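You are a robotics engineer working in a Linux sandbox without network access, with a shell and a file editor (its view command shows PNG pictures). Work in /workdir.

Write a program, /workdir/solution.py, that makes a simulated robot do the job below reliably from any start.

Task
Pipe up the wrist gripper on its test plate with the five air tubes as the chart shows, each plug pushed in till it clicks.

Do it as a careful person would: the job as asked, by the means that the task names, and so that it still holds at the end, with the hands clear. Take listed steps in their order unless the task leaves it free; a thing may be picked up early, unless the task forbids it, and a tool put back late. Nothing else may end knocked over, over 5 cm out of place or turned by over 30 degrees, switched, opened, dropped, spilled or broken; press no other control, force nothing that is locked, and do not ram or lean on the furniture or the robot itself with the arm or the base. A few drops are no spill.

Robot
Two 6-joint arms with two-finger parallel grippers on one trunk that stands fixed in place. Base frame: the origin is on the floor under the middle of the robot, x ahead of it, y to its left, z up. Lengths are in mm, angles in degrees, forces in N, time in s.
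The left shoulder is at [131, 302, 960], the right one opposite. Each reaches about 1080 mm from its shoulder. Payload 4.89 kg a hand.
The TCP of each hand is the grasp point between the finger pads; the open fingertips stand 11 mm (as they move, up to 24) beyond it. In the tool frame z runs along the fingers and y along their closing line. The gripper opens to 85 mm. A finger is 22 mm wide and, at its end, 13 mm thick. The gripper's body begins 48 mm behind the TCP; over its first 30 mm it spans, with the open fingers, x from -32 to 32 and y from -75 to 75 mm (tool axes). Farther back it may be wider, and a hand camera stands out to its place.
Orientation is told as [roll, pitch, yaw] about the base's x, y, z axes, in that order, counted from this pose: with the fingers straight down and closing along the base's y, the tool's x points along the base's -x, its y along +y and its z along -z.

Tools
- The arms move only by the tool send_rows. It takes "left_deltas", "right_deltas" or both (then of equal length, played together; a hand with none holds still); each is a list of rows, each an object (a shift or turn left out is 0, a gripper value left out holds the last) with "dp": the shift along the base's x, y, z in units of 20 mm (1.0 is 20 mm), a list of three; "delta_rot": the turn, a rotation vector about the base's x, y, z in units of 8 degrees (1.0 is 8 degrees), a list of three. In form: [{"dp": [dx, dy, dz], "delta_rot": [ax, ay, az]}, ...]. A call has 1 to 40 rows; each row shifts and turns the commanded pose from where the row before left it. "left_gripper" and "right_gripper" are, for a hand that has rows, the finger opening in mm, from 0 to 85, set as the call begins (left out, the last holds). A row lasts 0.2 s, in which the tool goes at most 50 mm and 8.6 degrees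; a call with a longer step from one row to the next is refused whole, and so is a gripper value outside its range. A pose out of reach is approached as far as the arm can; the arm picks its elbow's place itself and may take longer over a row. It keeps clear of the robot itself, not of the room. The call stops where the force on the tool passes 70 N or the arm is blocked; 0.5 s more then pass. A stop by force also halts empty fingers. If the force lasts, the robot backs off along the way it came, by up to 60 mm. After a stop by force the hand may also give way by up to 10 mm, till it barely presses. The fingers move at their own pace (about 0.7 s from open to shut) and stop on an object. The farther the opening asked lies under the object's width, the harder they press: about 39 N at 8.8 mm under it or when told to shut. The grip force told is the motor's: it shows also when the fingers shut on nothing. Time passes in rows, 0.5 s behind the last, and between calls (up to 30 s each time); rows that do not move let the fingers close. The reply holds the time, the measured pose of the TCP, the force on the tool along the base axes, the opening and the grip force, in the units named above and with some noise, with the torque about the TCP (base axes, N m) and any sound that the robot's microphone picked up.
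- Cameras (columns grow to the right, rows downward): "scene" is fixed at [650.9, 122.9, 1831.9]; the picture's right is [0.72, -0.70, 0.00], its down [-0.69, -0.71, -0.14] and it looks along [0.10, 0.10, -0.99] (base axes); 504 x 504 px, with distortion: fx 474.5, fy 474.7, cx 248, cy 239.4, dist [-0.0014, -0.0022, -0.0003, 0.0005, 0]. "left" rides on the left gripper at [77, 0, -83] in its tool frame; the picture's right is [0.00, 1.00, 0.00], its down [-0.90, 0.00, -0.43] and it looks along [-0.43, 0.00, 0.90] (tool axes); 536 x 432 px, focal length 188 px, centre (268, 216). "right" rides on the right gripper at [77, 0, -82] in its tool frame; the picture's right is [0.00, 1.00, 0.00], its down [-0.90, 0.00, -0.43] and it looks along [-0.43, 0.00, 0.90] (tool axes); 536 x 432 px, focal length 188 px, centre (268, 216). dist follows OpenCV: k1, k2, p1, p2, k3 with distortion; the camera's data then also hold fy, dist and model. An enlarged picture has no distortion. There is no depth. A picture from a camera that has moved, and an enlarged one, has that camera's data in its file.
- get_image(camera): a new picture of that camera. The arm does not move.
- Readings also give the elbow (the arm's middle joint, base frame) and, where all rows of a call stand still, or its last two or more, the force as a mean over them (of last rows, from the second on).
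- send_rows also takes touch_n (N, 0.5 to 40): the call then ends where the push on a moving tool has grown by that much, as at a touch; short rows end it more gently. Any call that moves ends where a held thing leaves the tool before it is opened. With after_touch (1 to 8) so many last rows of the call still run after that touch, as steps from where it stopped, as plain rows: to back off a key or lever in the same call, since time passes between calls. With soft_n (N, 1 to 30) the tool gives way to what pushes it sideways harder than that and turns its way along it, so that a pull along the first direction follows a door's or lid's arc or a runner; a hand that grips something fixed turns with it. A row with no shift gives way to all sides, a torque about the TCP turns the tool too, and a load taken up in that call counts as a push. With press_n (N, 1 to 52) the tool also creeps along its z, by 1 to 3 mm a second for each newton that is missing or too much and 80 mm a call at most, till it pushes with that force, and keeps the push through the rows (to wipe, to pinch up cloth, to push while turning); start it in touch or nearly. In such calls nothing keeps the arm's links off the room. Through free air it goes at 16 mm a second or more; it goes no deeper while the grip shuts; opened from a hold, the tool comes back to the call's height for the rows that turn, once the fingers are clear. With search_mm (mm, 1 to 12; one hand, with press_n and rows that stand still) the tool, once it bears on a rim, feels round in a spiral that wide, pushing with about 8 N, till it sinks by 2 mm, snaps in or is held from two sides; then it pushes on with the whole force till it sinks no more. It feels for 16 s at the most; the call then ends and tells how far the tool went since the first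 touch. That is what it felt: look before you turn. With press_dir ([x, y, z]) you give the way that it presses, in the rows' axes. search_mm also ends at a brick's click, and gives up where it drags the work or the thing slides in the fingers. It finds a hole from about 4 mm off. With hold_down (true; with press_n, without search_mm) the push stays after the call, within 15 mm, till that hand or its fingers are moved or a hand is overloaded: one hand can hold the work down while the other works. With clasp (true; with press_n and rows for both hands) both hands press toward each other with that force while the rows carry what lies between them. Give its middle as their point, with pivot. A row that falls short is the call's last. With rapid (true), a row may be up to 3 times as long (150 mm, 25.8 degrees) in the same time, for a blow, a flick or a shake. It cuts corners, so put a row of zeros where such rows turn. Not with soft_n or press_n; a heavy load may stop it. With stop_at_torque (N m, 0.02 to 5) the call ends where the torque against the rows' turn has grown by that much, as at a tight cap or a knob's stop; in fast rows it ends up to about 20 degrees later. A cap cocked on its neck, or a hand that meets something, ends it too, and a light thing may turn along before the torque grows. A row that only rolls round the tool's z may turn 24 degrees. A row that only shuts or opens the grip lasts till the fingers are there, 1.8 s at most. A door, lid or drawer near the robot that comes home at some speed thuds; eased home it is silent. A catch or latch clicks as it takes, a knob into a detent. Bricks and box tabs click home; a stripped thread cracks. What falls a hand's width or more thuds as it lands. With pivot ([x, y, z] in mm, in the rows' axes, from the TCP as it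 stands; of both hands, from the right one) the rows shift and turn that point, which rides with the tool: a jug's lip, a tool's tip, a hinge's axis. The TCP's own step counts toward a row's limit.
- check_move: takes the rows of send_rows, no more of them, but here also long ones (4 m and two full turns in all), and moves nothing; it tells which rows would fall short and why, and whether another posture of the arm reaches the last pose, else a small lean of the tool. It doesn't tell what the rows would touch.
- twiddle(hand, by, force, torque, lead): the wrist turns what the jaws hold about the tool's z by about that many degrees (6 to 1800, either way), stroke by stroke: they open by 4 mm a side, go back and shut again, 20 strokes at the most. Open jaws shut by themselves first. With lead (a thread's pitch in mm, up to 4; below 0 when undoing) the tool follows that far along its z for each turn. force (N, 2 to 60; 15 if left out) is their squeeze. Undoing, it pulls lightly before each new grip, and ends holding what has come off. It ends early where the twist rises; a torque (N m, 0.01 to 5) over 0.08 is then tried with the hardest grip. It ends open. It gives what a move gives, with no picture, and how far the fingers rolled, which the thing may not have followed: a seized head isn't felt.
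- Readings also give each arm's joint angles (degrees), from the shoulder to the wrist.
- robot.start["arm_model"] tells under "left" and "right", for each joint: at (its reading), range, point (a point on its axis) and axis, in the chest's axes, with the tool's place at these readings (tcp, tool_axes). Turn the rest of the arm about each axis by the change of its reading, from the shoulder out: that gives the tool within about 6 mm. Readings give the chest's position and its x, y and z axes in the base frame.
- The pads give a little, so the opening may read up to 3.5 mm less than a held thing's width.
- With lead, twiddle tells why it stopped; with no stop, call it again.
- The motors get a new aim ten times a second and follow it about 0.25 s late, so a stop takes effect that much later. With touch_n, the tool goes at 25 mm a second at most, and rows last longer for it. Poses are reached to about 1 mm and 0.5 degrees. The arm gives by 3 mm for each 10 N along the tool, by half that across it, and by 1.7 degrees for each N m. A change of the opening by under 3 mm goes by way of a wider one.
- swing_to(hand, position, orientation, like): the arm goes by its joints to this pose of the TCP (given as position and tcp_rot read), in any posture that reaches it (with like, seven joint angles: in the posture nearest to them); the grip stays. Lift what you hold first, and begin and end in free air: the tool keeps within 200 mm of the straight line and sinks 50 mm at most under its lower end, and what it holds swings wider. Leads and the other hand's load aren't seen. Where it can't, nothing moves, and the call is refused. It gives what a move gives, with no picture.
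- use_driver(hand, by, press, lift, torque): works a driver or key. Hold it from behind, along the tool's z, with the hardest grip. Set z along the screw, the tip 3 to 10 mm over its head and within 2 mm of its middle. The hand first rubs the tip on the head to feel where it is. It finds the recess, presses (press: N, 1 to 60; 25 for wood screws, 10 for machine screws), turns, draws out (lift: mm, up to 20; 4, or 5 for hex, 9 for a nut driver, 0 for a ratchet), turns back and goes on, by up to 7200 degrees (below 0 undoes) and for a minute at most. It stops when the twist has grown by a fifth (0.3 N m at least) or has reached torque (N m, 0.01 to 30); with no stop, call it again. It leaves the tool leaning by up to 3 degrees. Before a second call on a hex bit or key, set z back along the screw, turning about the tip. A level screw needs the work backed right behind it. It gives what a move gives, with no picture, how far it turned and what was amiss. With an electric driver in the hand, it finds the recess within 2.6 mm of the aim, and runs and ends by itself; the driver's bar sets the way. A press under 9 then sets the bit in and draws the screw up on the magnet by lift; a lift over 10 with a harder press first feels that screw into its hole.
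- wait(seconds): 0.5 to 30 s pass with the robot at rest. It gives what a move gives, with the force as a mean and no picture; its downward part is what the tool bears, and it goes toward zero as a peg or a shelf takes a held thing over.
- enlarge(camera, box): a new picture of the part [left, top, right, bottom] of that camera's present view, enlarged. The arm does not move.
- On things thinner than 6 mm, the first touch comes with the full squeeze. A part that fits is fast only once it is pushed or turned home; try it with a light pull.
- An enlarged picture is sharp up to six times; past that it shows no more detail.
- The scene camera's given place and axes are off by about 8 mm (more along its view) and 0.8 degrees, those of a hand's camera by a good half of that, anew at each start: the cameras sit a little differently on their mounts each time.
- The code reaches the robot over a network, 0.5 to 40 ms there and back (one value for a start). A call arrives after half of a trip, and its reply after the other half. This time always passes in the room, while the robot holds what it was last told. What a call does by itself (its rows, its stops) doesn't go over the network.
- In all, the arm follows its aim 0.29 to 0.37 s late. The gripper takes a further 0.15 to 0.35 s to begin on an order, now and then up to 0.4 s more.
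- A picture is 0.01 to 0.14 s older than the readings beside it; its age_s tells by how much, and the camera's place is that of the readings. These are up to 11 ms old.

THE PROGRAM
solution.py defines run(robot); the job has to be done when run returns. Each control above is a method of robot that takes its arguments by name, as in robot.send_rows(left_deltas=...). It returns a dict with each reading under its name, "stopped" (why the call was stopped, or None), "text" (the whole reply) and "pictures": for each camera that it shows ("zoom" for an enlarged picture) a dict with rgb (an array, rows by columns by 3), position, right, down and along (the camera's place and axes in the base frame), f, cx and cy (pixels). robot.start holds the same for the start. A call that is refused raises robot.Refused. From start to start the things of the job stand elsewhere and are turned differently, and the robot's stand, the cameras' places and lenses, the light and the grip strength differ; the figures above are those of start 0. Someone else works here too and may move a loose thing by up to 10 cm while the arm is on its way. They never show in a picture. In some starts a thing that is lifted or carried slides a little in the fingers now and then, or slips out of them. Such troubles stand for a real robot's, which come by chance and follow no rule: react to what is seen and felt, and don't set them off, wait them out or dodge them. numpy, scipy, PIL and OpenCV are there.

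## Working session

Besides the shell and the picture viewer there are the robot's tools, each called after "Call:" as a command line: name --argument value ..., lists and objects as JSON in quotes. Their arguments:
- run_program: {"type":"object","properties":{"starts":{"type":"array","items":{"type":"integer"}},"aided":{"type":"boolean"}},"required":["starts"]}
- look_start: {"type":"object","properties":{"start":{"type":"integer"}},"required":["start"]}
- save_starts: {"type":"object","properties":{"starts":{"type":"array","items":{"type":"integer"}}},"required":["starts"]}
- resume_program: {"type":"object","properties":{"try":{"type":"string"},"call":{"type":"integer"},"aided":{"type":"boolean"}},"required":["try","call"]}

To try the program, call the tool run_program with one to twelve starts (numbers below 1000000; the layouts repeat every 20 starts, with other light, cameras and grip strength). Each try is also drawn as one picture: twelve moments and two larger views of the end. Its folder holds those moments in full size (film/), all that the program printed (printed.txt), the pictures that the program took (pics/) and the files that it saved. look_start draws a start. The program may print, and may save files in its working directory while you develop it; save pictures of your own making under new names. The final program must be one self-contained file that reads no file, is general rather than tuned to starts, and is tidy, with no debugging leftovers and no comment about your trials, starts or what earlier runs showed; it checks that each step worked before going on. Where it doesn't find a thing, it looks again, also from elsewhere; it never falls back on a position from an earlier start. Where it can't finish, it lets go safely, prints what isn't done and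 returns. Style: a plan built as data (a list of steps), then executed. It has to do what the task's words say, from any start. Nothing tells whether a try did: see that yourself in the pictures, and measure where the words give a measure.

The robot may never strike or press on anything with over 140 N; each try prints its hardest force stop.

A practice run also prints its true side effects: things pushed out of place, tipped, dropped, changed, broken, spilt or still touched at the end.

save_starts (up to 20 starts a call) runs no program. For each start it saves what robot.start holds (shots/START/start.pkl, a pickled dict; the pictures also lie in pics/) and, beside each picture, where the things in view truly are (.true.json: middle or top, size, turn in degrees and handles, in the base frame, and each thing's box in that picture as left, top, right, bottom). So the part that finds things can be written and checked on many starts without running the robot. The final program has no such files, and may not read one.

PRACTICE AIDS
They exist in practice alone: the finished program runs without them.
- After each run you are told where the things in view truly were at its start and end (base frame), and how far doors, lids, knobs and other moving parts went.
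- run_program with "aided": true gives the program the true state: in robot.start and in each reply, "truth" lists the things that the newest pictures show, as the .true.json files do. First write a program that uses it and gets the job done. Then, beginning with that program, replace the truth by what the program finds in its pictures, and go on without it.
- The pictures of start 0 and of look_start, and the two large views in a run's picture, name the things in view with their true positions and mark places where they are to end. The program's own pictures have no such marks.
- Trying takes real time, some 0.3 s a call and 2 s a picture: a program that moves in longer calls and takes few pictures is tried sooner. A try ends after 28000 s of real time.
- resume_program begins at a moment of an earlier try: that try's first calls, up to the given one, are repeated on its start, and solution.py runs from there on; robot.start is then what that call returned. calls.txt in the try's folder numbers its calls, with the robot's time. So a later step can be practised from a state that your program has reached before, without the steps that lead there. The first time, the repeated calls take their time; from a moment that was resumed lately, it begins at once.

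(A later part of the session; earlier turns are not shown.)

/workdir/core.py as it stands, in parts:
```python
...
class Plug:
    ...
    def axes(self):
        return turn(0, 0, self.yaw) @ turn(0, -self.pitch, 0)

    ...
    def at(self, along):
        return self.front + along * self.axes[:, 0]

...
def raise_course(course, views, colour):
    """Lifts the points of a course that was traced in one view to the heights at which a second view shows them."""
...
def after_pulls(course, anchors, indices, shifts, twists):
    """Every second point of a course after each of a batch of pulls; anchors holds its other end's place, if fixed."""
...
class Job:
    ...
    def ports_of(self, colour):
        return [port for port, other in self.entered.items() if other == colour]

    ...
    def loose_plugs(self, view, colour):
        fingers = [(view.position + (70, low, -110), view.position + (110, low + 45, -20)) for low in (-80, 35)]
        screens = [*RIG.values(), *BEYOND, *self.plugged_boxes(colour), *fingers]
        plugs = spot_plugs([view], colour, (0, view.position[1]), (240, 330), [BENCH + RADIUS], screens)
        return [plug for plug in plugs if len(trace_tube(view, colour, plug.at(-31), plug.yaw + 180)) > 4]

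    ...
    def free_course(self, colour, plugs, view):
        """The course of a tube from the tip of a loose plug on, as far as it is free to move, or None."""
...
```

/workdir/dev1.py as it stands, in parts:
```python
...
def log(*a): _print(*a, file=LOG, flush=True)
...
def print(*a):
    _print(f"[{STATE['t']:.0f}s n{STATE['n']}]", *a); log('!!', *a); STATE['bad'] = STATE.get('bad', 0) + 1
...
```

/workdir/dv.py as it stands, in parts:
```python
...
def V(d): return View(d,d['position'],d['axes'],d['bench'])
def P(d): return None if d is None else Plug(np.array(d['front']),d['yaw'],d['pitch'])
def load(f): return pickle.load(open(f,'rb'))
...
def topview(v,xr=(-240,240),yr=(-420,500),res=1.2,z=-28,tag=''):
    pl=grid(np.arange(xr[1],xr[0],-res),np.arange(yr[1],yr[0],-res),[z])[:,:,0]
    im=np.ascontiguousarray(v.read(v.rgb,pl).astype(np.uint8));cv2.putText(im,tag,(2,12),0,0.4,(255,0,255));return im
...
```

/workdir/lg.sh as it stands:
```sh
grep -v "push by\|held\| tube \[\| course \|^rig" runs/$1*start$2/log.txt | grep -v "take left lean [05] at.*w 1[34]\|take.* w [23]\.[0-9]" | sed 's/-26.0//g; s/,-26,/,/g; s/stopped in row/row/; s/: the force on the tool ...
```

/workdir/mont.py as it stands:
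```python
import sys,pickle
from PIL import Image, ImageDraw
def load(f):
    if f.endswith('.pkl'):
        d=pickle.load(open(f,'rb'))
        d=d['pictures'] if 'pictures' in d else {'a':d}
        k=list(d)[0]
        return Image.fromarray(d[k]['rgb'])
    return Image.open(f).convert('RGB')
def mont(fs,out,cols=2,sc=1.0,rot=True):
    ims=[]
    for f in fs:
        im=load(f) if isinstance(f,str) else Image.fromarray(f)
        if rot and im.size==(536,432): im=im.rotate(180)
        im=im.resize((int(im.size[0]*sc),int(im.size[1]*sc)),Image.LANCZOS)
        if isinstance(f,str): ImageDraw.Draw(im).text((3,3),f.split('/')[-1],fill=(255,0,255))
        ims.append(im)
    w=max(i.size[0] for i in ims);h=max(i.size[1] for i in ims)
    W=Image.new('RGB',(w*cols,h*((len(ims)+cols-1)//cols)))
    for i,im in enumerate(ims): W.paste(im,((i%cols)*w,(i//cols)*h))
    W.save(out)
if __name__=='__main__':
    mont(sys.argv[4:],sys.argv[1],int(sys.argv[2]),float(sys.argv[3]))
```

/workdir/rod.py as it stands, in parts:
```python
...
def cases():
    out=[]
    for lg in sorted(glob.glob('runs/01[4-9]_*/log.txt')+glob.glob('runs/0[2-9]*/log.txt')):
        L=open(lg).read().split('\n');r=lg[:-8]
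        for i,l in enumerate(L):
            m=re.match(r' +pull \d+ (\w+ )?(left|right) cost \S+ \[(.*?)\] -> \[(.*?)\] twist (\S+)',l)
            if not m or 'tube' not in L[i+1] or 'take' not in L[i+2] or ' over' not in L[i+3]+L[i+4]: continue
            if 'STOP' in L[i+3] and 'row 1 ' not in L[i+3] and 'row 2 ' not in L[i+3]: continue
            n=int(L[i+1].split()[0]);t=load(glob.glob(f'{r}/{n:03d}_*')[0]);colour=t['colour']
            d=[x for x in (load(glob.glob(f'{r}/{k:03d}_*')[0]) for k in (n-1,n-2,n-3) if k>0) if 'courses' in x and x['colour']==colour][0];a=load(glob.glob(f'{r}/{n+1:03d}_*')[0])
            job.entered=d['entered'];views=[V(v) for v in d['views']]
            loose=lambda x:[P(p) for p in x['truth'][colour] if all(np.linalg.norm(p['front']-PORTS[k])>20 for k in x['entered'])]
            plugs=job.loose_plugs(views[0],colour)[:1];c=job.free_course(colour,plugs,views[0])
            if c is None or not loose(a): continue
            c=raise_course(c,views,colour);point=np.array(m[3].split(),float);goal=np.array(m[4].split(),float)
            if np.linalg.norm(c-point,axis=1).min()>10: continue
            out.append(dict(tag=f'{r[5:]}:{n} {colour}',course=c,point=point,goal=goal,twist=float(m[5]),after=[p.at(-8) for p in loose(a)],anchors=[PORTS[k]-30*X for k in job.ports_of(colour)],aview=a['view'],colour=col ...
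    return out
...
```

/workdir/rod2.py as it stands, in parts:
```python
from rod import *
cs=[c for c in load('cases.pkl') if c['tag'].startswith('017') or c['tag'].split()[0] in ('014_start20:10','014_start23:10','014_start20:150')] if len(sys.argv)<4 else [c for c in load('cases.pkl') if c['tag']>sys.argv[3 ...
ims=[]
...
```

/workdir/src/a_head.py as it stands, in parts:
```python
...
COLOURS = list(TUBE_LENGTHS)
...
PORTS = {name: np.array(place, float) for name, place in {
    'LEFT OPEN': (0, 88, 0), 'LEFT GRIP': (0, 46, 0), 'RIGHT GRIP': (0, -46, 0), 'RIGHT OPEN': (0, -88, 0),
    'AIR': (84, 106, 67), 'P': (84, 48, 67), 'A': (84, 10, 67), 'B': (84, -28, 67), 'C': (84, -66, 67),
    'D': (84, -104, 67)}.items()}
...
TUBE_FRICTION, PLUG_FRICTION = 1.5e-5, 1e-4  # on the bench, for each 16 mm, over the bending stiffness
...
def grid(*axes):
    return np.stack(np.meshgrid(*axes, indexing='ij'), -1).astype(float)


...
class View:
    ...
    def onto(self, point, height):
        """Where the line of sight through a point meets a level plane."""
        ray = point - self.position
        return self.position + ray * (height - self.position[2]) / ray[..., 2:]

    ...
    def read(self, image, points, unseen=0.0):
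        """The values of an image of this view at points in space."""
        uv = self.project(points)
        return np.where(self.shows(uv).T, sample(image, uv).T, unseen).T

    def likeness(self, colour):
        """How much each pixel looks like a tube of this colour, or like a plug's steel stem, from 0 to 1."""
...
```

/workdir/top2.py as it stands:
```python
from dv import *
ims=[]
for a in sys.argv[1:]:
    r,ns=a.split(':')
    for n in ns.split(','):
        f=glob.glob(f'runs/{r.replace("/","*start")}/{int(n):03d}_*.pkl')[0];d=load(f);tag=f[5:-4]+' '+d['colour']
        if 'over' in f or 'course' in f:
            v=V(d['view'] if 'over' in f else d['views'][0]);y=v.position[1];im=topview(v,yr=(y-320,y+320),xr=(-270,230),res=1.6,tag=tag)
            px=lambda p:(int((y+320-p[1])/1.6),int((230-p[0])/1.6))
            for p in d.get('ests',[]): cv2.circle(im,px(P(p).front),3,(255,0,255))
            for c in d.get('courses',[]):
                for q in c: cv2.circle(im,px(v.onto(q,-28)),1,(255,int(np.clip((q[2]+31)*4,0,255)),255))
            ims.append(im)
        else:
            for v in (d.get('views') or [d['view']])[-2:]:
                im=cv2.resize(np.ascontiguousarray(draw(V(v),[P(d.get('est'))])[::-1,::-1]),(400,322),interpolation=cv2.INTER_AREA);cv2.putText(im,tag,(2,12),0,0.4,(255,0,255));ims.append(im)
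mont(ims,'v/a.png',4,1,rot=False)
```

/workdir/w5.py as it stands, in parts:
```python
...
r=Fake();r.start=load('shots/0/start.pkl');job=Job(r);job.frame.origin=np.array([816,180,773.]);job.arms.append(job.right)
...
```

```bash
cd /workdir && cat w5.py dv.py lay2.py | head -90; sh lg.sh 018 21 170 | head -70; ls runs
```

```text
from dv import *
class Fake: pass
r=Fake();r.start=load('shots/0/start.pkl');job=Job(r);job.frame.origin=np.array([816,180,773.]);job.arms.append(job.right)
if __name__=='__main__':
  for port in PORTS:
    out=[]
    for tilt in (-8,-4,-2,0,2,4,8):
        held=Plug(turn(0,tilt,0)@np.array([15.5,0,0])+[0,0,-17.5],0,-tilt);p,a=job.hand_pose(held,PORTS[port])
        m=max([-99]+[x for x in range(-20,80,5) if job.left.reaches(p+x*X,a)]);out.append(m)
    print(port,out)
  d=load('runs/014_start20/079_course.pkl');job.entered=d['entered'];c=d['courses'][0];print(c[:24].round(0).tolist())
  yaws=bearing(np.gradient(c,axis=0))
  for i in range(1,22): print(i,round(yaws[i]),bool(job.tube_grasp(job.left,c[i],yaws[i])),end=' | ')
  pulls=sorted(job.pulls('blue',c,[V(v) for v in d['views']]),key=lambda p:p.cost)
  for p in pulls[:8]: print(round(p.cost),p.point,p.goal,round(p.twist),fmt(p.plug),bool(job.tube_grasp(job.left,p.point,p.yaw)),bool(job.barrel_grasp(p.plug,leans=(0,8))))
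from core import *
import pickle,glob,sys
from mont import mont
np.set_printoptions(precision=1,suppress=True,linewidth=200)
def V(d): return View(d,d['position'],d['axes'],d['bench'])
def P(d): return None if d is None else Plug(np.array(d['front']),d['yaw'],d['pitch'])
def load(f): return pickle.load(open(f,'rb'))
def fmt(p): return 'None' if p is None else f'({p.front[0]:.1f},{p.front[1]:.1f},{p.front[2]:.1f}) y{p.yaw:.0f} p{p.pitch:.1f}'
def topview(v,xr=(-240,240),yr=(-420,500),res=1.2,z=-28,tag=''):
    pl=grid(np.arange(xr[1],xr[0],-res),np.arange(yr[1],yr[0],-res),[z])[:,:,0]
    im=np.ascontiguousarray(v.read(v.rgb,pl).astype(np.uint8));cv2.putText(im,tag,(2,12),0,0.4,(255,0,255));return im
def draw(v,plugs,circles=(BARREL,STEM),sc=1):
    im=cv2.resize(v.rgb.astype(np.uint8),None,fx=sc,fy=sc,interpolation=cv2.INTER_CUBIC)
    for p,col in zip(plugs,[(255,0,255),(255,255,255),(0,255,0),(255,128,0)]*9):
        if p is None: continue
        for c in circles:
            for u,w in v.project(p.front+outline(v,p,c,50)[0]@p.axes.T): cv2.circle(im,(int(round((u+.5)*sc-.5)),int(round((w+.5)*sc-.5))),0,col)
    return im
if __name__=='__main__':
    ims=[]
    for f in sys.argv[2:]:
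        f=glob.glob(f'runs/{sys.argv[1]}*/{int(f):03d}_*.pkl')[0];d=load(f);tag=f.split('/')[-1]+' '+d['colour']
        if 'over' in f:
            v=V(d['view']);y=v.position[1];ims.append(topview(v,yr=(y-320,y+320),tag=tag))
        else:
            for v in d.get('views') or [d['view']]:
                im=np.ascontiguousarray(draw(V(v),[P(d.get('est'))])[::-1,::-1]);cv2.putText(im,tag,(2,12),0,0.4,(255,0,255));ims.append(im)
    mont(ims,'v/a.png',3,1,rot=False)
from dv import *
ims=[]
for s in range(20):
    st=load(f'shots/{s}/start.pkl');p=st['pictures']['scene']
    o,yaw=spot_rig(p)[0]
    v=View(p,p['position'],np.array([p[k] for k in ('right','down','along')]).T)
    fr=Frame();fr.origin=o;fr.axes=turn(0,0,yaw);v.position,v.axes=fr.from_base(v.position,v.axes)
    ims.append(topview(v,xr=(-260,240),yr=(-480,450),res=2.3,tag=str(s)))
mont(ims,'v/a.png',4,1,rot=False)
yellow RIGHT OPEN t 49.0 call 31
 1 over (82,172,y0,s1.20) (81,199,y0,s1.18) | true (80,200,y2) (81,172,y-0)
 crossing ['red']
 pull 1639 red left cost 96 [-84.6 245.6 -31. ] -> [-180.2 392.8] twist -10 plug (5,263,y-32)
 5 over (81,173,y0,s1.20) (81,200,y0,s1.15) | true (80,202,y1) (81,174,y1)
 pull 875 yellow left cost 60 [-43.1 205.4 -31. ] -> [-160.7 304.9] twist -43 plug (13,194,y-18)
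 8 over (-62,213,y-30,s1.01) | true (-63,229,y-38) (-65,213,y-32)
 9 close (-65.1,213.5,) y-32 p0.0 | true (-64.7,213.3,-25.9) y-32 p0.0 crowd 0.317
 STOP 146.3 call 81 row 5 (left hand)
 take left lean 0 at [-78.2 221.7 -4.7] err [ 1. -0.4 9.1] w 21.0 slack 1.0
!! Taking the yellow tube: the fingers met something on the way down.
 10 over (-63,212,y-30,s1.01) (-64,223,y-45,s0.94) | true (-64,229,y-38) (-67,213,y-32)
 11 over | true (-64,229,y-38) (-67,213,y-32)
 pull 896 yellow left cost 106 [-150.3 265.2 -31. ] -> [-153.8 45.5] twist -5 plug (-50,80,y9)
 14 over (-69,-7,y-30,s1.14) (-36,235,y30,s1.08) (-135,32,y150,s0.65) | true (-35,233,y25) (-71,-8,y-35)
 15 close (-35.1,233.4,) y25 p0.0 | true (-35.2,232.9,-25.9) y25 p0.0 crowd 0.000
red RIGHT GRIP t 233.9 call 134
 17 over (-5,365,y-15,s1.07) (-12,272,y-30,s1.01) | true (-8,368,y-11) (-12,274,y-24)
 18 close (-12.6,274.7,) y-24 p0.0 | true (-12.1,274.2,-25.9) y-24 p0.0 crowd 0.000
yellow B t 276.1 call 160
 20 over (-134,-69,y-180,s0.82) (-21,-32,y30,s0.77) (-99,-75,y-150,s0.71) | true (-15,-31,y25)
 21 over | true (-15,-31,y25)
 22 close None | true (-29.8,-37.9,-25.9) y-155 p0.0 
 23 over (-135,-68,y-180,s0.84) (-21,-32,y30,s0.77) (-99,-75,y-150,s0.71) | true (-15,-31,y25)
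 24 over | true (-15,-31,y25)
 25 over (-134,-69,y-180,s0.80) (-20,-31,y30,s0.77) (-97,-74,y-150,s0.68) | true (-15,-31,y25)
 26 over | true (-15,-31,y25)
 27 close None | true (-29.8,-37.9,-25.9) y-155 p0.0 
 28 over (-135,-69,y-180,s0.83) (-20,-31,y30,s0.78) (-100,-76,y-150,s0.71) | true (-15,-31,y25)
 29 over | true (-15,-31,y25)
 30 close None | true (-29.8,-37.9,-25.9) y-155 p0.0 
 31 over (-135,-68,y-180,s0.80) (-20,-32,y30,s0.78) (-99,-75,y-150,s0.71) | true (-15,-31,y25)
 32 over | true (-15,-31,y25)
 pull 899 yellow left cost 229 [-140.7 -79.1 -31. ] -> [-151.3 135.1] twist -30 plug (-49,28,y-32)
 take left lean 0 at [-140.9 -78.6 -8.9] err [-0.1 -0.7 2.7] w 12.0 slack 1.5
!! Taking the yellow tube: the fingers met something on the way down.
 35 over (-132,-69,y-180,s0.84) (-20,-33,y30,s0.80) (-96,-76,y-150,s0.70) | true (-14,-31,y26)
 36 over | true (-14,-31,y26)
 pull 900 yellow left cost 239 [-67.1 -56.2 -31. ] -> [-92.7 144.7] twist 29 plug (-56,171,y70)
 take left lean 0 at [-67.1 -56.2 -8.9] err [0. 0.5 3.8] w 11.8 slack 1.5
!! Taking the yellow tube: the fingers met something on the way down.
 39 over (-132,-69,y-180,s0.81) (-20,-32,y30,s0.75) (-96,-76,y-150,s0.69) | true (-14,-31,y26)
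 40 over (-9,-35,y15,s1.07) | true (-14,-31,y26)
 pull 829 yellow left cost 292 [-61.4 -51.8 -27. ] -> [-73.8 15.1] twist 17 plug (-38,21,y0)
 STOP 423.2 call 243 row 3 (left hand)
 43 over (-11,-14,y30,s0.94) (-90,-65,y15,s0.75) (-133,-69,y-165,s0.71) | true (-16,-18,y29)
 pull 897 yellow left cost 300 [-99.4 -61.2 -31. ] -> [-122.5 104. ] twist 47 plug (-49,121,y50)
 take left lean 0 at [-99.4 -61.2 -8.9] err [ 0.5 -0.6 4.1] w 12.6 slack 1.5
!! Taking the yellow tube: the fingers met something on the way down.
!! yellow B no yellow plug could be taken
002_start0
003_start0
004_start0
005_start0
006_start0
006_start19
006_start8
007_start0
008_start0
009_start1
009_start14
009_start15
010_start0
011_start20
012_start20
012_start23
013_start23
014_start20
014_start23
015_start23
016_start23
017_start20
017_start23
018_start20
018_start21
018_start23
```

```bash
cd /workdir && python3 lay2.py; ls -la v | head -20; nproc
```

```text
total 14888
drwxr-xr-x  2 agent agent    4096 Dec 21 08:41 .
drwxr-xr-x 10 agent agent    4096 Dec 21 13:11 ..
-rw-r--r--  1 agent agent 2063233 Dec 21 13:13 a.png
-rw-r--r--  1 agent agent  216515 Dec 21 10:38 b.png
-rw-r--r--  1 agent agent 2619006 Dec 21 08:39 m0.png
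-rw-r--r--  1 agent agent 2622331 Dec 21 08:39 m1.png
-rw-r--r--  1 agent agent 2567790 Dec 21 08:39 m2.png
-rw-r--r--  1 agent agent 2625838 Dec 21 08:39 m3.png
-rw-r--r--  1 agent agent 2507003 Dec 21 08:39 m4.png
2
```

View /workdir/v/a.png

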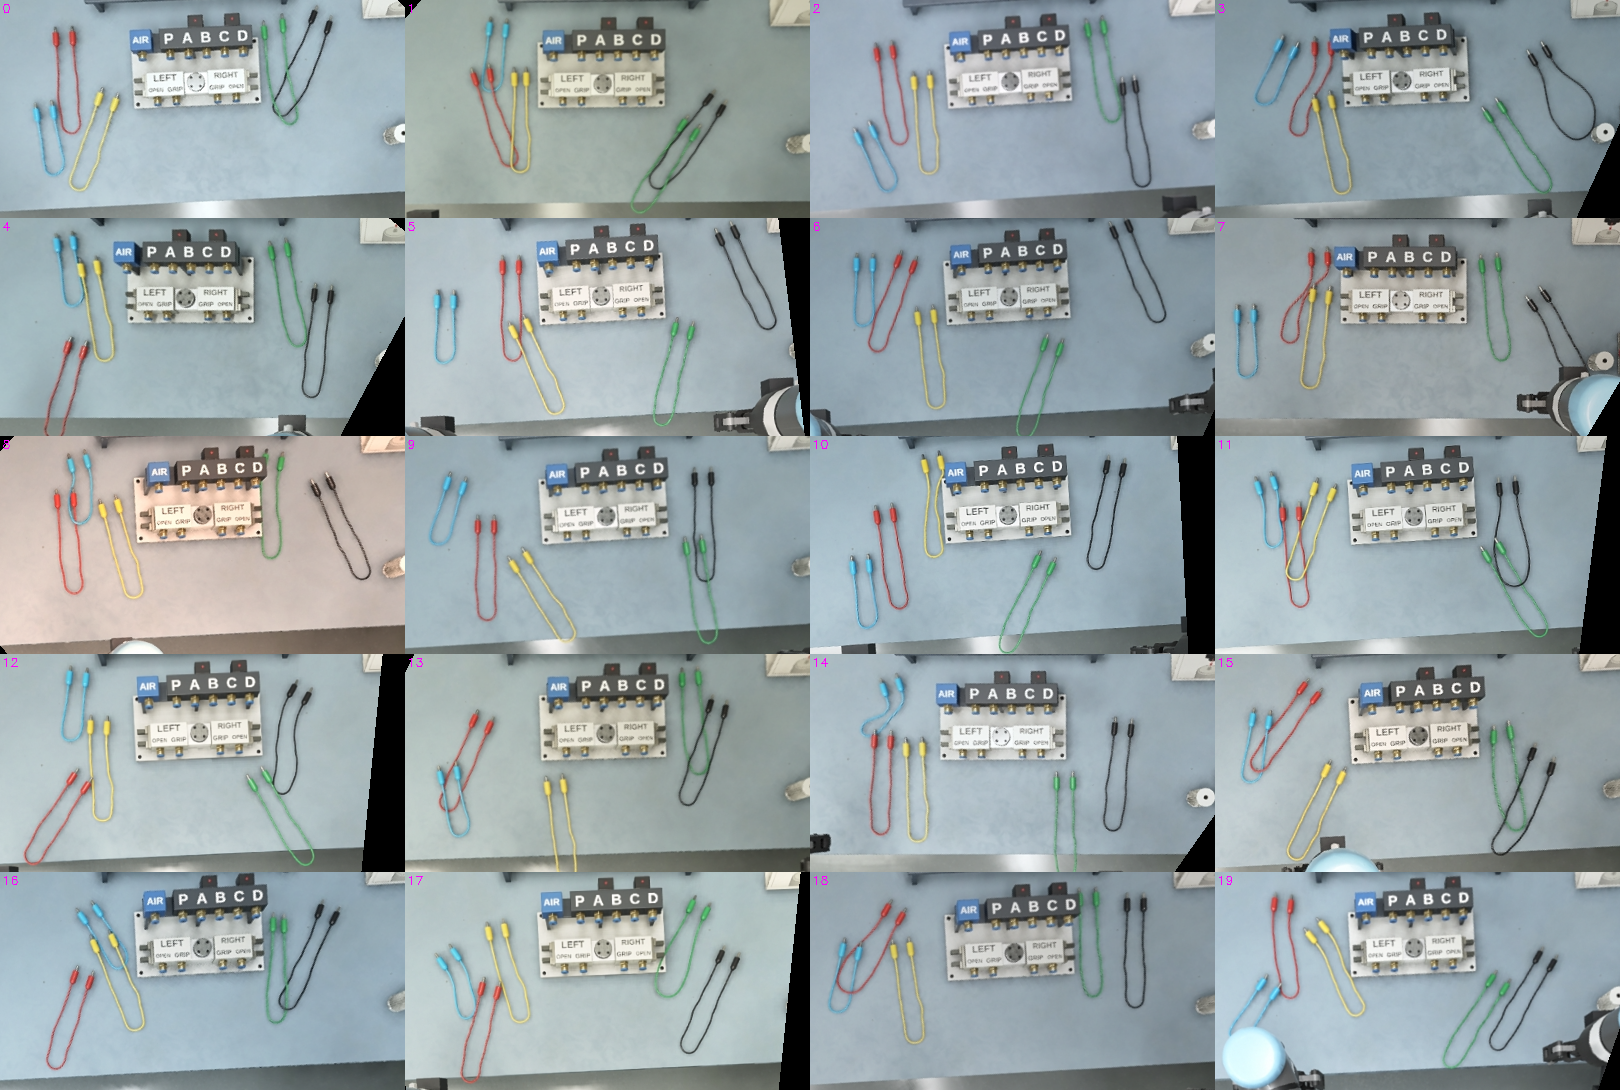

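```bash
cd /workdir && python3 top2.py 018/21:1,5,8,10,14,17,20,43
```

```text
(no output)
```

View /workdir/v/a.png

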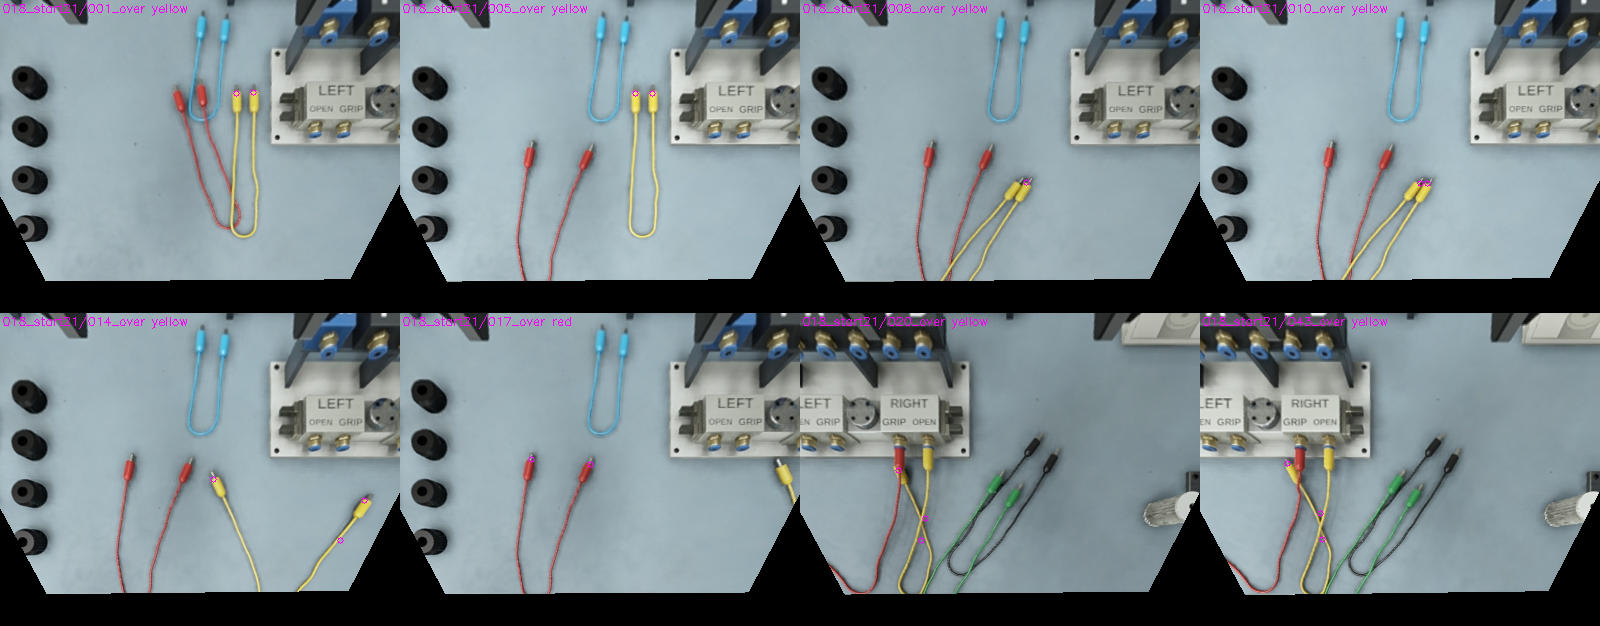

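```bash
cd /workdir && cat > rod3.py <<'EOF'
from w5 import *
import re, core
def cases():
    out=[]
    for lg in sorted(glob.glob('runs/01[4-9]_*/log.txt')+glob.glob('runs/0[2-9]*/log.txt')):
        L=open(lg).read().split('\n');r=lg[:-8]
        for i,l in enumerate(L):
            m=re.match(r' +pull \d+ (\w+ )?(left|right) cost \S+ \[(.*?)\] -> \[(.*?)\] twist (\S+)',l)
            if not m or len(L)<i+5 or 'tube' not in L[i+1] or 'take' not in L[i+2] or ' over' not in L[i+3]: continue
            n=int(L[i+1].split()[0]);t=load(glob.glob(f'{r}/{n:03d}_*')[0]);colour=t['colour']
            d=[x for x in (load(glob.glob(f'{r}/{k:03d}_*')[0]) for k in (n-1,n-2,n-3,n-4) if k>0) if 'courses' in x and x['colour']==colour][0];a=load(glob.glob(f'{r}/{n+1:03d}_*')[0])
            job.entered=d['entered'];views=[V(v) for v in d['views']]
            loose=lambda x:[P(p) for p in x['truth'][colour] if all(np.linalg.norm(p['front']-PORTS[k])>20 for k in x['entered'])]
            plugs=job.loose_plugs(views[0],colour)[:2-len(job.ports_of(colour))];c=job.free_course(colour,plugs,views[0])
            if c is None or not loose(a): continue
            c=raise_course(c,views,colour);point=np.array(m[3].split(),float);goal=np.array(m[4].split(),float)
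            if np.linalg.norm(c-point,axis=1).min()>10: continue
            out.append(dict(tag=f'{r[5:].replace("_start","/")}:{n} {colour}',course=c,point=point,goal=goal,twist=float(m[5]),after=[p.at(-8) for p in loose(a)],anchors=[PORTS[k]-30*X for k in job.ports_of(colour)],aview=a['view'],bview=d['views'][0],colour=colour))
    return out
def model(c):
    i=np.linalg.norm(c['course']-c['point'],axis=1).argmin()
    return core.after_pulls(c['course'],c['anchors'],np.array([i]),np.r_[c['goal']-c['point'][:2],0][None],np.array([c['twist']]))[0]
def err(c,q):
    ends=[q[1]] if c['anchors'] else [q[1],q[-1]]
    return np.mean([min(np.linalg.norm((e-a)[:2]) for e in ends) for a in c['after']])
def show(cs):
    ims=[]
    for c in cs:
        v=V(c['aview']);y=v.position[1];im=topview(v,yr=(y-320,y+320),xr=(-290,210),res=2,tag=c['tag']);px=lambda p:(int((y+320-p[1])/2),int((210-p[0])/2))
        for q in c['course'][::2]: cv2.circle(im,px(q),1,(255,255,255))
        for q in model(c): cv2.circle(im,px(q),1,(255,0,255))
        cv2.arrowedLine(im,px(c['point']),px(c['goal']),(0,255,255),1);ims.append(im)
    mont(ims,'v/a.png',5,1,rot=False)
if __name__=='__main__':
    cs=cases();pickle.dump(cs,open('cases.pkl','wb'));print(len(cs))
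    for f in (1e-6,3e-6,7e-6,1.5e-5,3e-5):
        row=[]
        for F in (1e-5,3e-5,5e-5,1e-4,2e-4):
            core.TUBE_FRICTION,core.PLUG_FRICTION=f,F;row.append(round(np.mean([min(err(c,model(c)),80) for c in cs]),1))
        print(f,row)
    core.TUBE_FRICTION,core.PLUG_FRICTION=TUBE_FRICTION,PLUG_FRICTION
    print([(c['tag'],round(err(c,model(c)))) for c in cs]);show(cs)
EOF
python3 rod3.py
```

```text
23
1e-06 [np.float64(37.9), np.float64(32.2), np.float64(29.3), np.float64(33.5), np.float64(39.3)]
3e-06 [np.float64(35.0), np.float64(31.2), np.float64(29.4), np.float64(33.6), np.float64(38.5)]
7e-06 [np.float64(32.9), np.float64(29.8), np.float64(29.7), np.float64(33.5), np.float64(38.0)]
1.5e-05 [np.float64(31.6), np.float64(30.5), np.float64(31.0), np.float64(34.3), np.float64(37.9)]
3e-05 [np.float64(35.3), np.float64(34.4), np.float64(34.3), np.float64(35.4), np.float64(37.7)]
[('014/20:10 black', 44), ('014/20:31 green', 25), ('014/20:150 blue', 22), ('014/20:157 blue', 12), ('014/20:162 red', 32), ('014/20:178 yellow', 62), ('014/23:10 black', 38), ('014/23:118 yellow', 62), ('014/23:163 black', 70), ('017/20:16 green', 14), ('017/23:3 yellow', 24), ('017/23:10 red', 13), ('017/23:23 red', 18), ('018/20:17 black', 67), ('018/20:21 green', 20), ('018/20:25 green', 24), ('018/21:4 red', 31), ('018/21:7 yellow', 22), ('018/21:13 yellow', 48), ('018/23:4 yellow', 35), ('018/23:11 red', 25), ('018/23:18 red', 33), ('018/23:33 black', 48)]
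```

View /workdir/v/a.png

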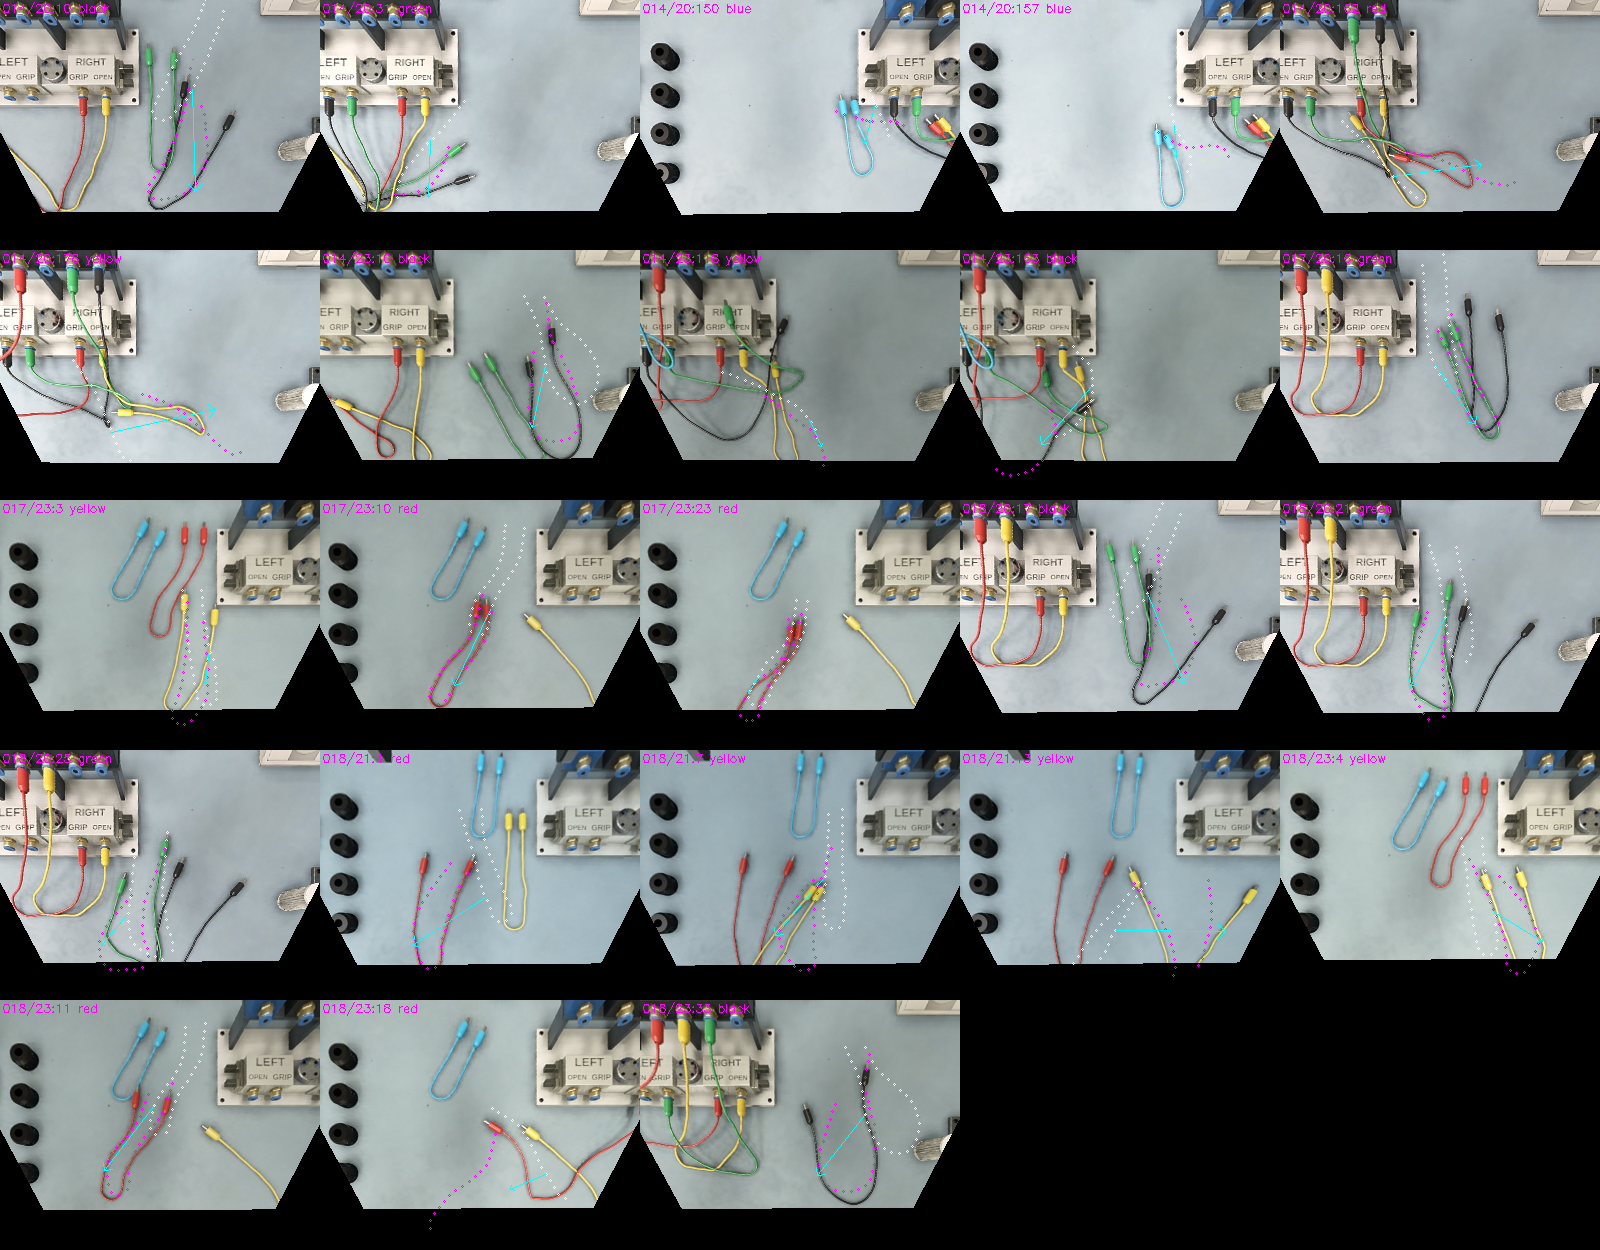

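```bash
cd /workdir && cat > rod4.py <<'EOF'
from w5 import *
import itertools, core
from rod3 import err, show
import rod3
cs=pickle.load(open('cases.pkl','rb'))
good=[c for c in cs if c['tag'].split()[0] in ('014/20:10','014/23:10','017/20:16','017/23:3','017/23:10','017/23:23','018/20:17','018/20:21','018/20:25','018/21:4','018/21:7','018/21:13','018/23:4','018/23:11','018/23:33')]
def drawn2(nodes, frictions, pinches, shifts, twists, stiff, steps=7):
    count, links = len(pinches), len(nodes) - 1
    lengths, rest = np.abs(np.diff(nodes)), np.unwrap(np.angle(np.diff(nodes)))
    spans = np.tri(links + 1, links, -1)
    spans = (spans - spans[pinches][:, None]) * lengths
    bends = np.diff(np.eye(links, links + 2), axis=0)
    stiffness = bends.T @ (stiff[:,None]*bends) / lengths.mean()
    driven = np.eye(links + 2)[pinches] + np.r_[np.zeros(links), 1, 1]
    drive = np.c_[np.tile(np.radians(twists)[:, None], links), shifts.real, shifts.imag] / steps
    state, slides = np.zeros((count, links + 2)), np.ones((count, links + 1))
    for grip in [1000] * steps + [0, 0]:
        rates = np.concatenate([1j * spans * np.exp(1j * (rest + state[:, None, :links])), np.tile([1, 1j], (count, links + 1, 1))], -1)
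        rates, slides = np.concatenate([rates.real, rates.imag], 1), slides + 5
        fr=frictions[0] if grip else frictions[1]
        for _ in range(3):
            drag = rates.transpose(0, 2, 1) * np.tile(fr / (slides + 0.1), 2)[:, None] @ rates
            change = np.linalg.solve(stiffness + drag + grip * driven[:, None] * np.eye(links + 2), (grip * driven * drive - state @ stiffness)[..., None])
            slides = np.hypot(*np.split((rates @ change)[..., 0], 2, axis=1))
        state += change[..., 0]
    places = (spans * np.exp(1j * (rest + state[:, None, :links]))).sum(-1)
    return places + (nodes[pinches] + state[:, links:] @ (1, 1j))[:, None]
def model(c,f,Fn,Ff,ks,lift):
    pts=c['course'][::2];i=np.linalg.norm(pts-c['point'],axis=1).argmin();n=len(pts)
    fr=np.full(n,f);near=i<n/2
    fr[:3]=Fn if near else Ff;fr[-3:]=Ff if near else Fn
    up=fr*(np.abs(np.arange(n)-i)*16>lift)
    nodes=pts@(1,1j,0);bend=np.abs(np.diff(np.unwrap(np.angle(np.diff(nodes)))))
    st=np.where(bend>0.45,ks,1.0)
    q=drawn2(nodes,(up,fr),np.array([i]),np.array([(c['goal']-c['point'][:2])@(1,1j)]),np.array([c['twist']]),st)[0]
    return np.c_[q.real,q.imag,0*q.real]
if __name__=='__main__':
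    res=[]
    for p in itertools.product((3e-6,1e-5,2e-5),(3e-6,1e-5,3e-5,6e-5),(1e-5,3e-5,6e-5,1e-4),(0.3,1,3),(0,60,110)):
        e=[err(c,model(c,*p)) for c in good];res.append((np.mean(np.minimum(e,60)),p,np.round(e).astype(int).tolist()))
    res.sort(key=lambda r:r[0])
    for r in res[:14]: print(round(r[0],1),r[1],r[2])
    print([round(err(c,rod3.model(c))) for c in good])
    rod3.model=lambda c:model(c,*res[0][1]);show(good)
EOF
time python3 rod4.py
```

```text
19.5 (1e-05, 1e-05, 3e-05, 0.3, 110) [28, 22, 17, 31, 10, 13, 29, 23, 28, 16, 19, 5, 21, 14, 15]
19.6 (1e-05, 3e-06, 1e-05, 0.3, 60) [29, 16, 18, 37, 10, 12, 23, 27, 34, 16, 16, 8, 23, 14, 12]
19.7 (1e-05, 3e-06, 1e-05, 0.3, 0) [28, 16, 18, 38, 10, 12, 24, 27, 34, 16, 17, 8, 23, 15, 11]
19.8 (1e-05, 1e-05, 1e-05, 0.3, 110) [34, 11, 15, 38, 9, 11, 24, 28, 46, 20, 12, 8, 20, 12, 9]
19.9 (1e-05, 1e-05, 3e-05, 1, 110) [32, 20, 17, 34, 9, 11, 25, 25, 38, 14, 15, 13, 17, 13, 15]
19.9 (1e-05, 3e-06, 1e-05, 0.3, 110) [32, 14, 20, 36, 9, 11, 20, 29, 38, 20, 13, 8, 23, 13, 14]
20.1 (3e-06, 1e-05, 3e-05, 0.3, 110) [36, 15, 18, 36, 10, 11, 23, 28, 49, 10, 11, 11, 18, 12, 14]
20.1 (1e-05, 1e-05, 1e-05, 0.3, 60) [32, 12, 15, 39, 9, 12, 27, 27, 41, 23, 14, 9, 20, 14, 7]
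20.3 (1e-05, 1e-05, 3e-05, 0.3, 60) [26, 25, 16, 32, 11, 14, 33, 22, 24, 19, 24, 5, 23, 16, 16]
20.3 (1e-05, 1e-05, 1e-05, 0.3, 0) [32, 13, 15, 39, 9, 12, 28, 27, 41, 24, 15, 10, 20, 14, 7]
20.3 (3e-06, 1e-05, 3e-05, 0.3, 60) [35, 15, 18, 36, 10, 11, 25, 27, 47, 10, 12, 14, 18, 13, 14]
20.3 (3e-06, 1e-05, 3e-05, 0.3, 0) [35, 15, 18, 36, 10, 11, 25, 27, 47, 10, 12, 14, 18, 13, 14]
20.4 (1e-05, 3e-06, 3e-05, 0.3, 110) [24, 28, 21, 27, 10, 13, 26, 27, 23, 17, 22, 6, 25, 16, 22]
20.6 (1e-05, 1e-05, 3e-05, 3, 110) [35, 19, 17, 36, 10, 10, 24, 26, 43, 12, 14, 21, 15, 12, 15]
[44, 38, 14, 24, 13, 18, 67, 20, 24, 31, 22, 48, 35, 25, 48]
real	0m33.989s
user	0m34.059s
sys	0m0.136s
```

View /workdir/v/a.png

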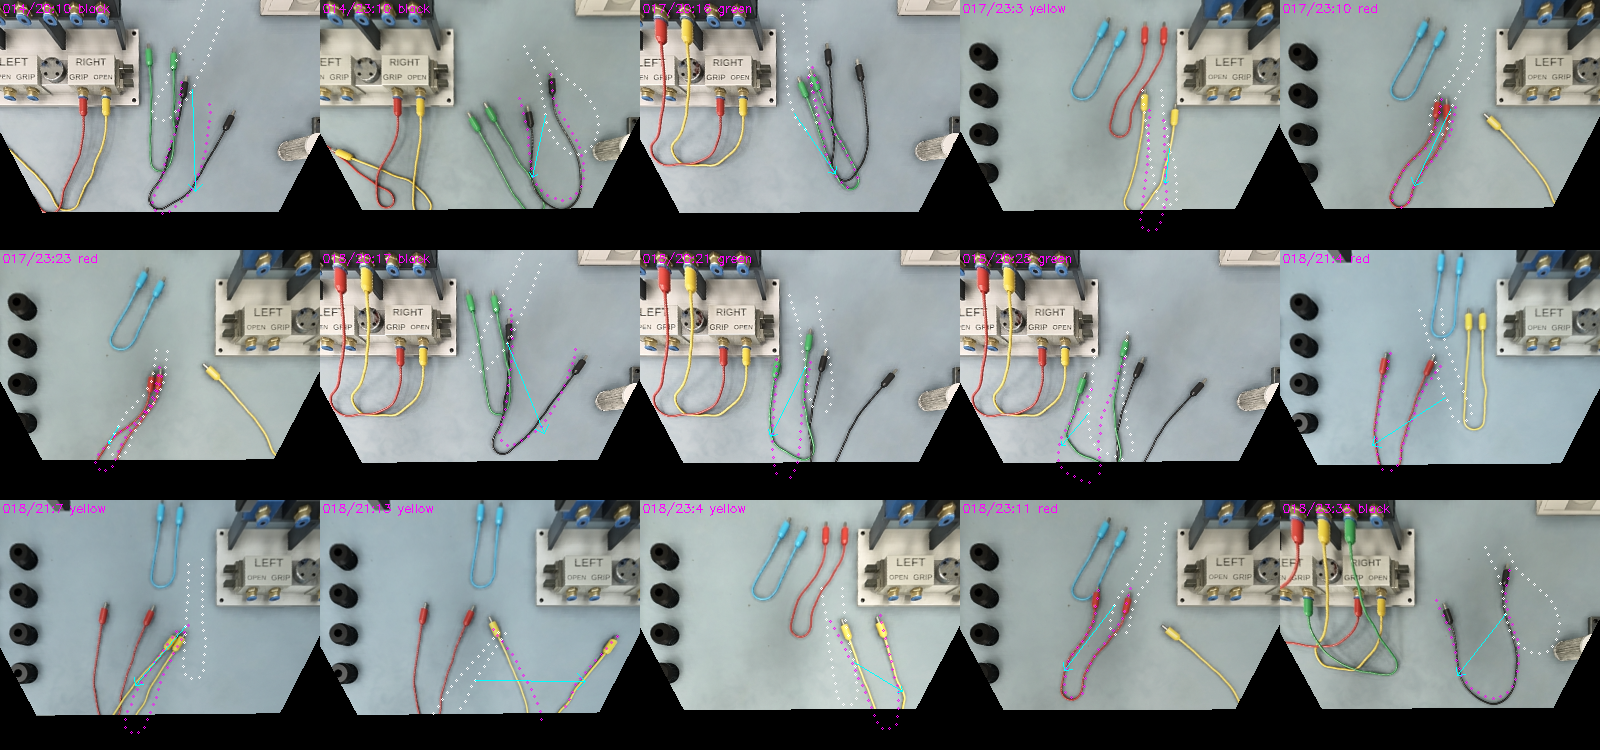

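```bash
cd /workdir && cat > ph.py <<'EOF'
from w5 import *
rows=[];ims=[]
for f in sorted(glob.glob('runs/01[4-8]_*/*_over.pkl')):
    d=load(f);v=V(d['view']);job.entered=d['entered']
    for colour in COLOURS:
        if len(job.ports_of(colour))==2: continue
        if colour!=d['colour'] and int(f[-12:-9])%4: continue
        for p in job.loose_plugs(v,colour):
            tr=[P(t) for t in d['truth'][colour]]
            dist=min([np.linalg.norm((v.onto(t.at(-8),-26)-p.at(-8))[:2]) for t in tr],default=99)
            pts=p.at(-13.5)+grid(np.arange(-24,30.1,1.5),np.arange(-15,15.1,1.5),[0])[:,:,0]@p.axes.T
            rows.append(dict(f=f,colour=colour,score=p.score,real=dist<14,dist=dist,like=v.read(v.likeness(colour),pts),steel=v.read(v.likeness('steel'),pts),rgb=v.read(v.rgb,pts)))
pickle.dump(rows,open('ph.pkl','wb'));print(len(rows))
EOF
time python3 ph.py; cat > ph2.py <<'EOF'
from dv import *
rows=load('ph.pkl')
def core_(r):
    l=r['like'];b=l[10:23]   # along -9..9
    er=cv2.erode(l.astype(np.float32),np.ones((3,5)))
    return er[10:23,8:13].max(1).mean()
for real in (True,False):
    rs=[r for r in rows if r['real']==real];print(real,len(rs))
    H=np.histogram2d([r['score'] for r in rs],[core_(r) for r in rs],[[0.6,0.7,0.8,0.9,1.0,1.4],[0,0.3,0.5,0.7,0.8,0.9,1.01]])[0].astype(int);print(H)
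ims=[];seen=set()
for real in (True,False):
  for r in sorted([r for r in rows if r['real']==real and (r['score']<0.95 or not real)],key=lambda r:core_(r)):
    k=(r['f'][:16],r['colour'],round(r['score'],1),round(core_(r),1),real)
    if k in seen: continue
    seen.add(k);im=cv2.resize(r['rgb'].astype(np.uint8)[::-1],None,fx=3,fy=3);cv2.putText(im,'%.2f'%r['score'],(1,10),0,0.35,(255,255,255) if real else (255,0,255));cv2.putText(im,'%.2f'%core_(r),(1,105),0,0.35,(255,255,255) if real else (255,0,255));ims.append(im)
print(len(ims));mont(ims,'v/a.png',24,1,rot=False)
EOF
python3 ph2.py
```

```text
558
True 396
[[  0   0   0   0   1   0]
 [  0   0   7   1   0   6]
 [  2   1   2   1   2   0]
 [  2   2   3   1   4  39]
 [  4  14   3   7  11 283]]
False 162
[[55  9  2  0  0  4]
 [24 12  0  0  1  8]
 [24  2  0  0  0  9]
 [ 3  2  1  1  0  1]
 [ 0  0  0  1  1  2]]
72
real	7m37.019s
user	7m29.126s
sys	0m5.401s
```

View /workdir/v/a.png

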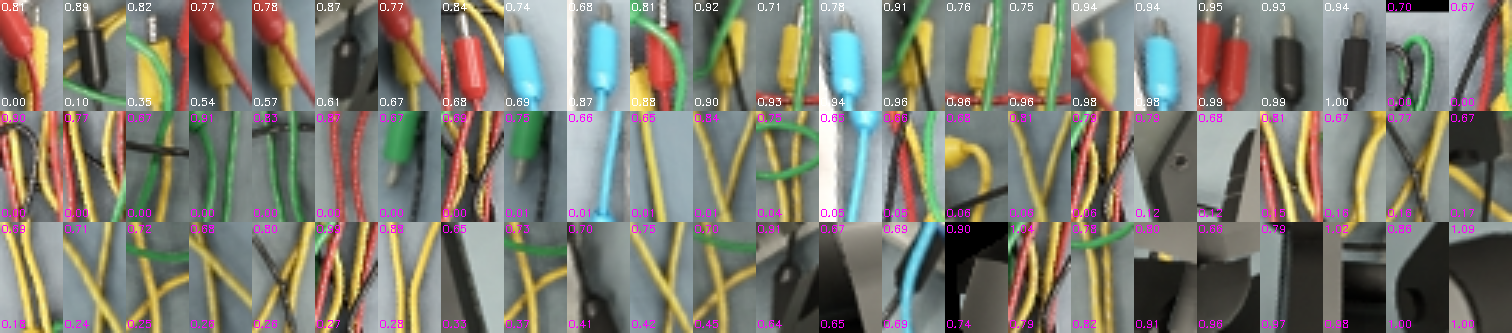

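```bash
cd /workdir && cat > ph3.py <<'EOF'
from dv import *
from collections import Counter
rows=load('ph.pkl')
def core_(r,k):
    l=r['like'].astype(np.float32);er=cv2.erode(l,np.ones((k,k)));return cv2.blur(er,(5,5))[13:20,9:12].max()
print(Counter((r['colour'],r['f'][5:16]) for r in rows if r['real'] and r['score']>0.9 and core_(r,4)<0.4))
print(Counter((r['colour'],r['f'][5:20],round(r['score'],1)) for r in rows if not r['real'] and r['score']>0.78 and r['colour']=='black'))
for k in (3,4,5):
  for real in (True,False):
    rs=[r for r in rows if r['real']==real and r['colour']!='black'];print(k,real,np.histogram([core_(r,k) for r in rs],np.arange(0,1.01,0.1))[0])
EOF
python3 ph3.py
```

```text
Counter({('black', '014_start20'): 2, ('blue', '014_start20'): 2, ('yellow', '017_start20'): 1, ('yellow', '018_start20'): 1})
Counter({('black', '014_start23/056', np.float32(0.8)): 3, ('black', '014_start23/058', np.float32(0.8)): 3, ('black', '014_start23/054', np.float32(0.9)): 2, ('black', '014_start23/054', np.float32(0.8)): 2, ('black', '014_start23/056', np.float32(1.0)): 2, ('black', '014_start23/060', np.float32(0.9)): 2, ('black', '014_start23/052', np.float32(0.9)): 1, ('black', '014_start23/052', np.float32(0.8)): 1, ('black', '014_start23/056', np.float32(0.9)): 1, ('black', '014_start23/058', np.float32(1.1)): 1, ('black', '014_start23/062', np.float32(0.9)): 1})
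3 True [  0   0   1   3   0  15   7   3  17 299]
3 False [ 3 29 28 13 12 20 12  7  3  0]
4 True [  1   0   3   2  11   8   7  15  17 281]
4 False [49 27 17 14  8  8  2  0  2  0]
5 True [  1   2   2   9  15  11   6  16  21 262]
5 False [90 14 15  4  2  0  1  1  0  0]
```

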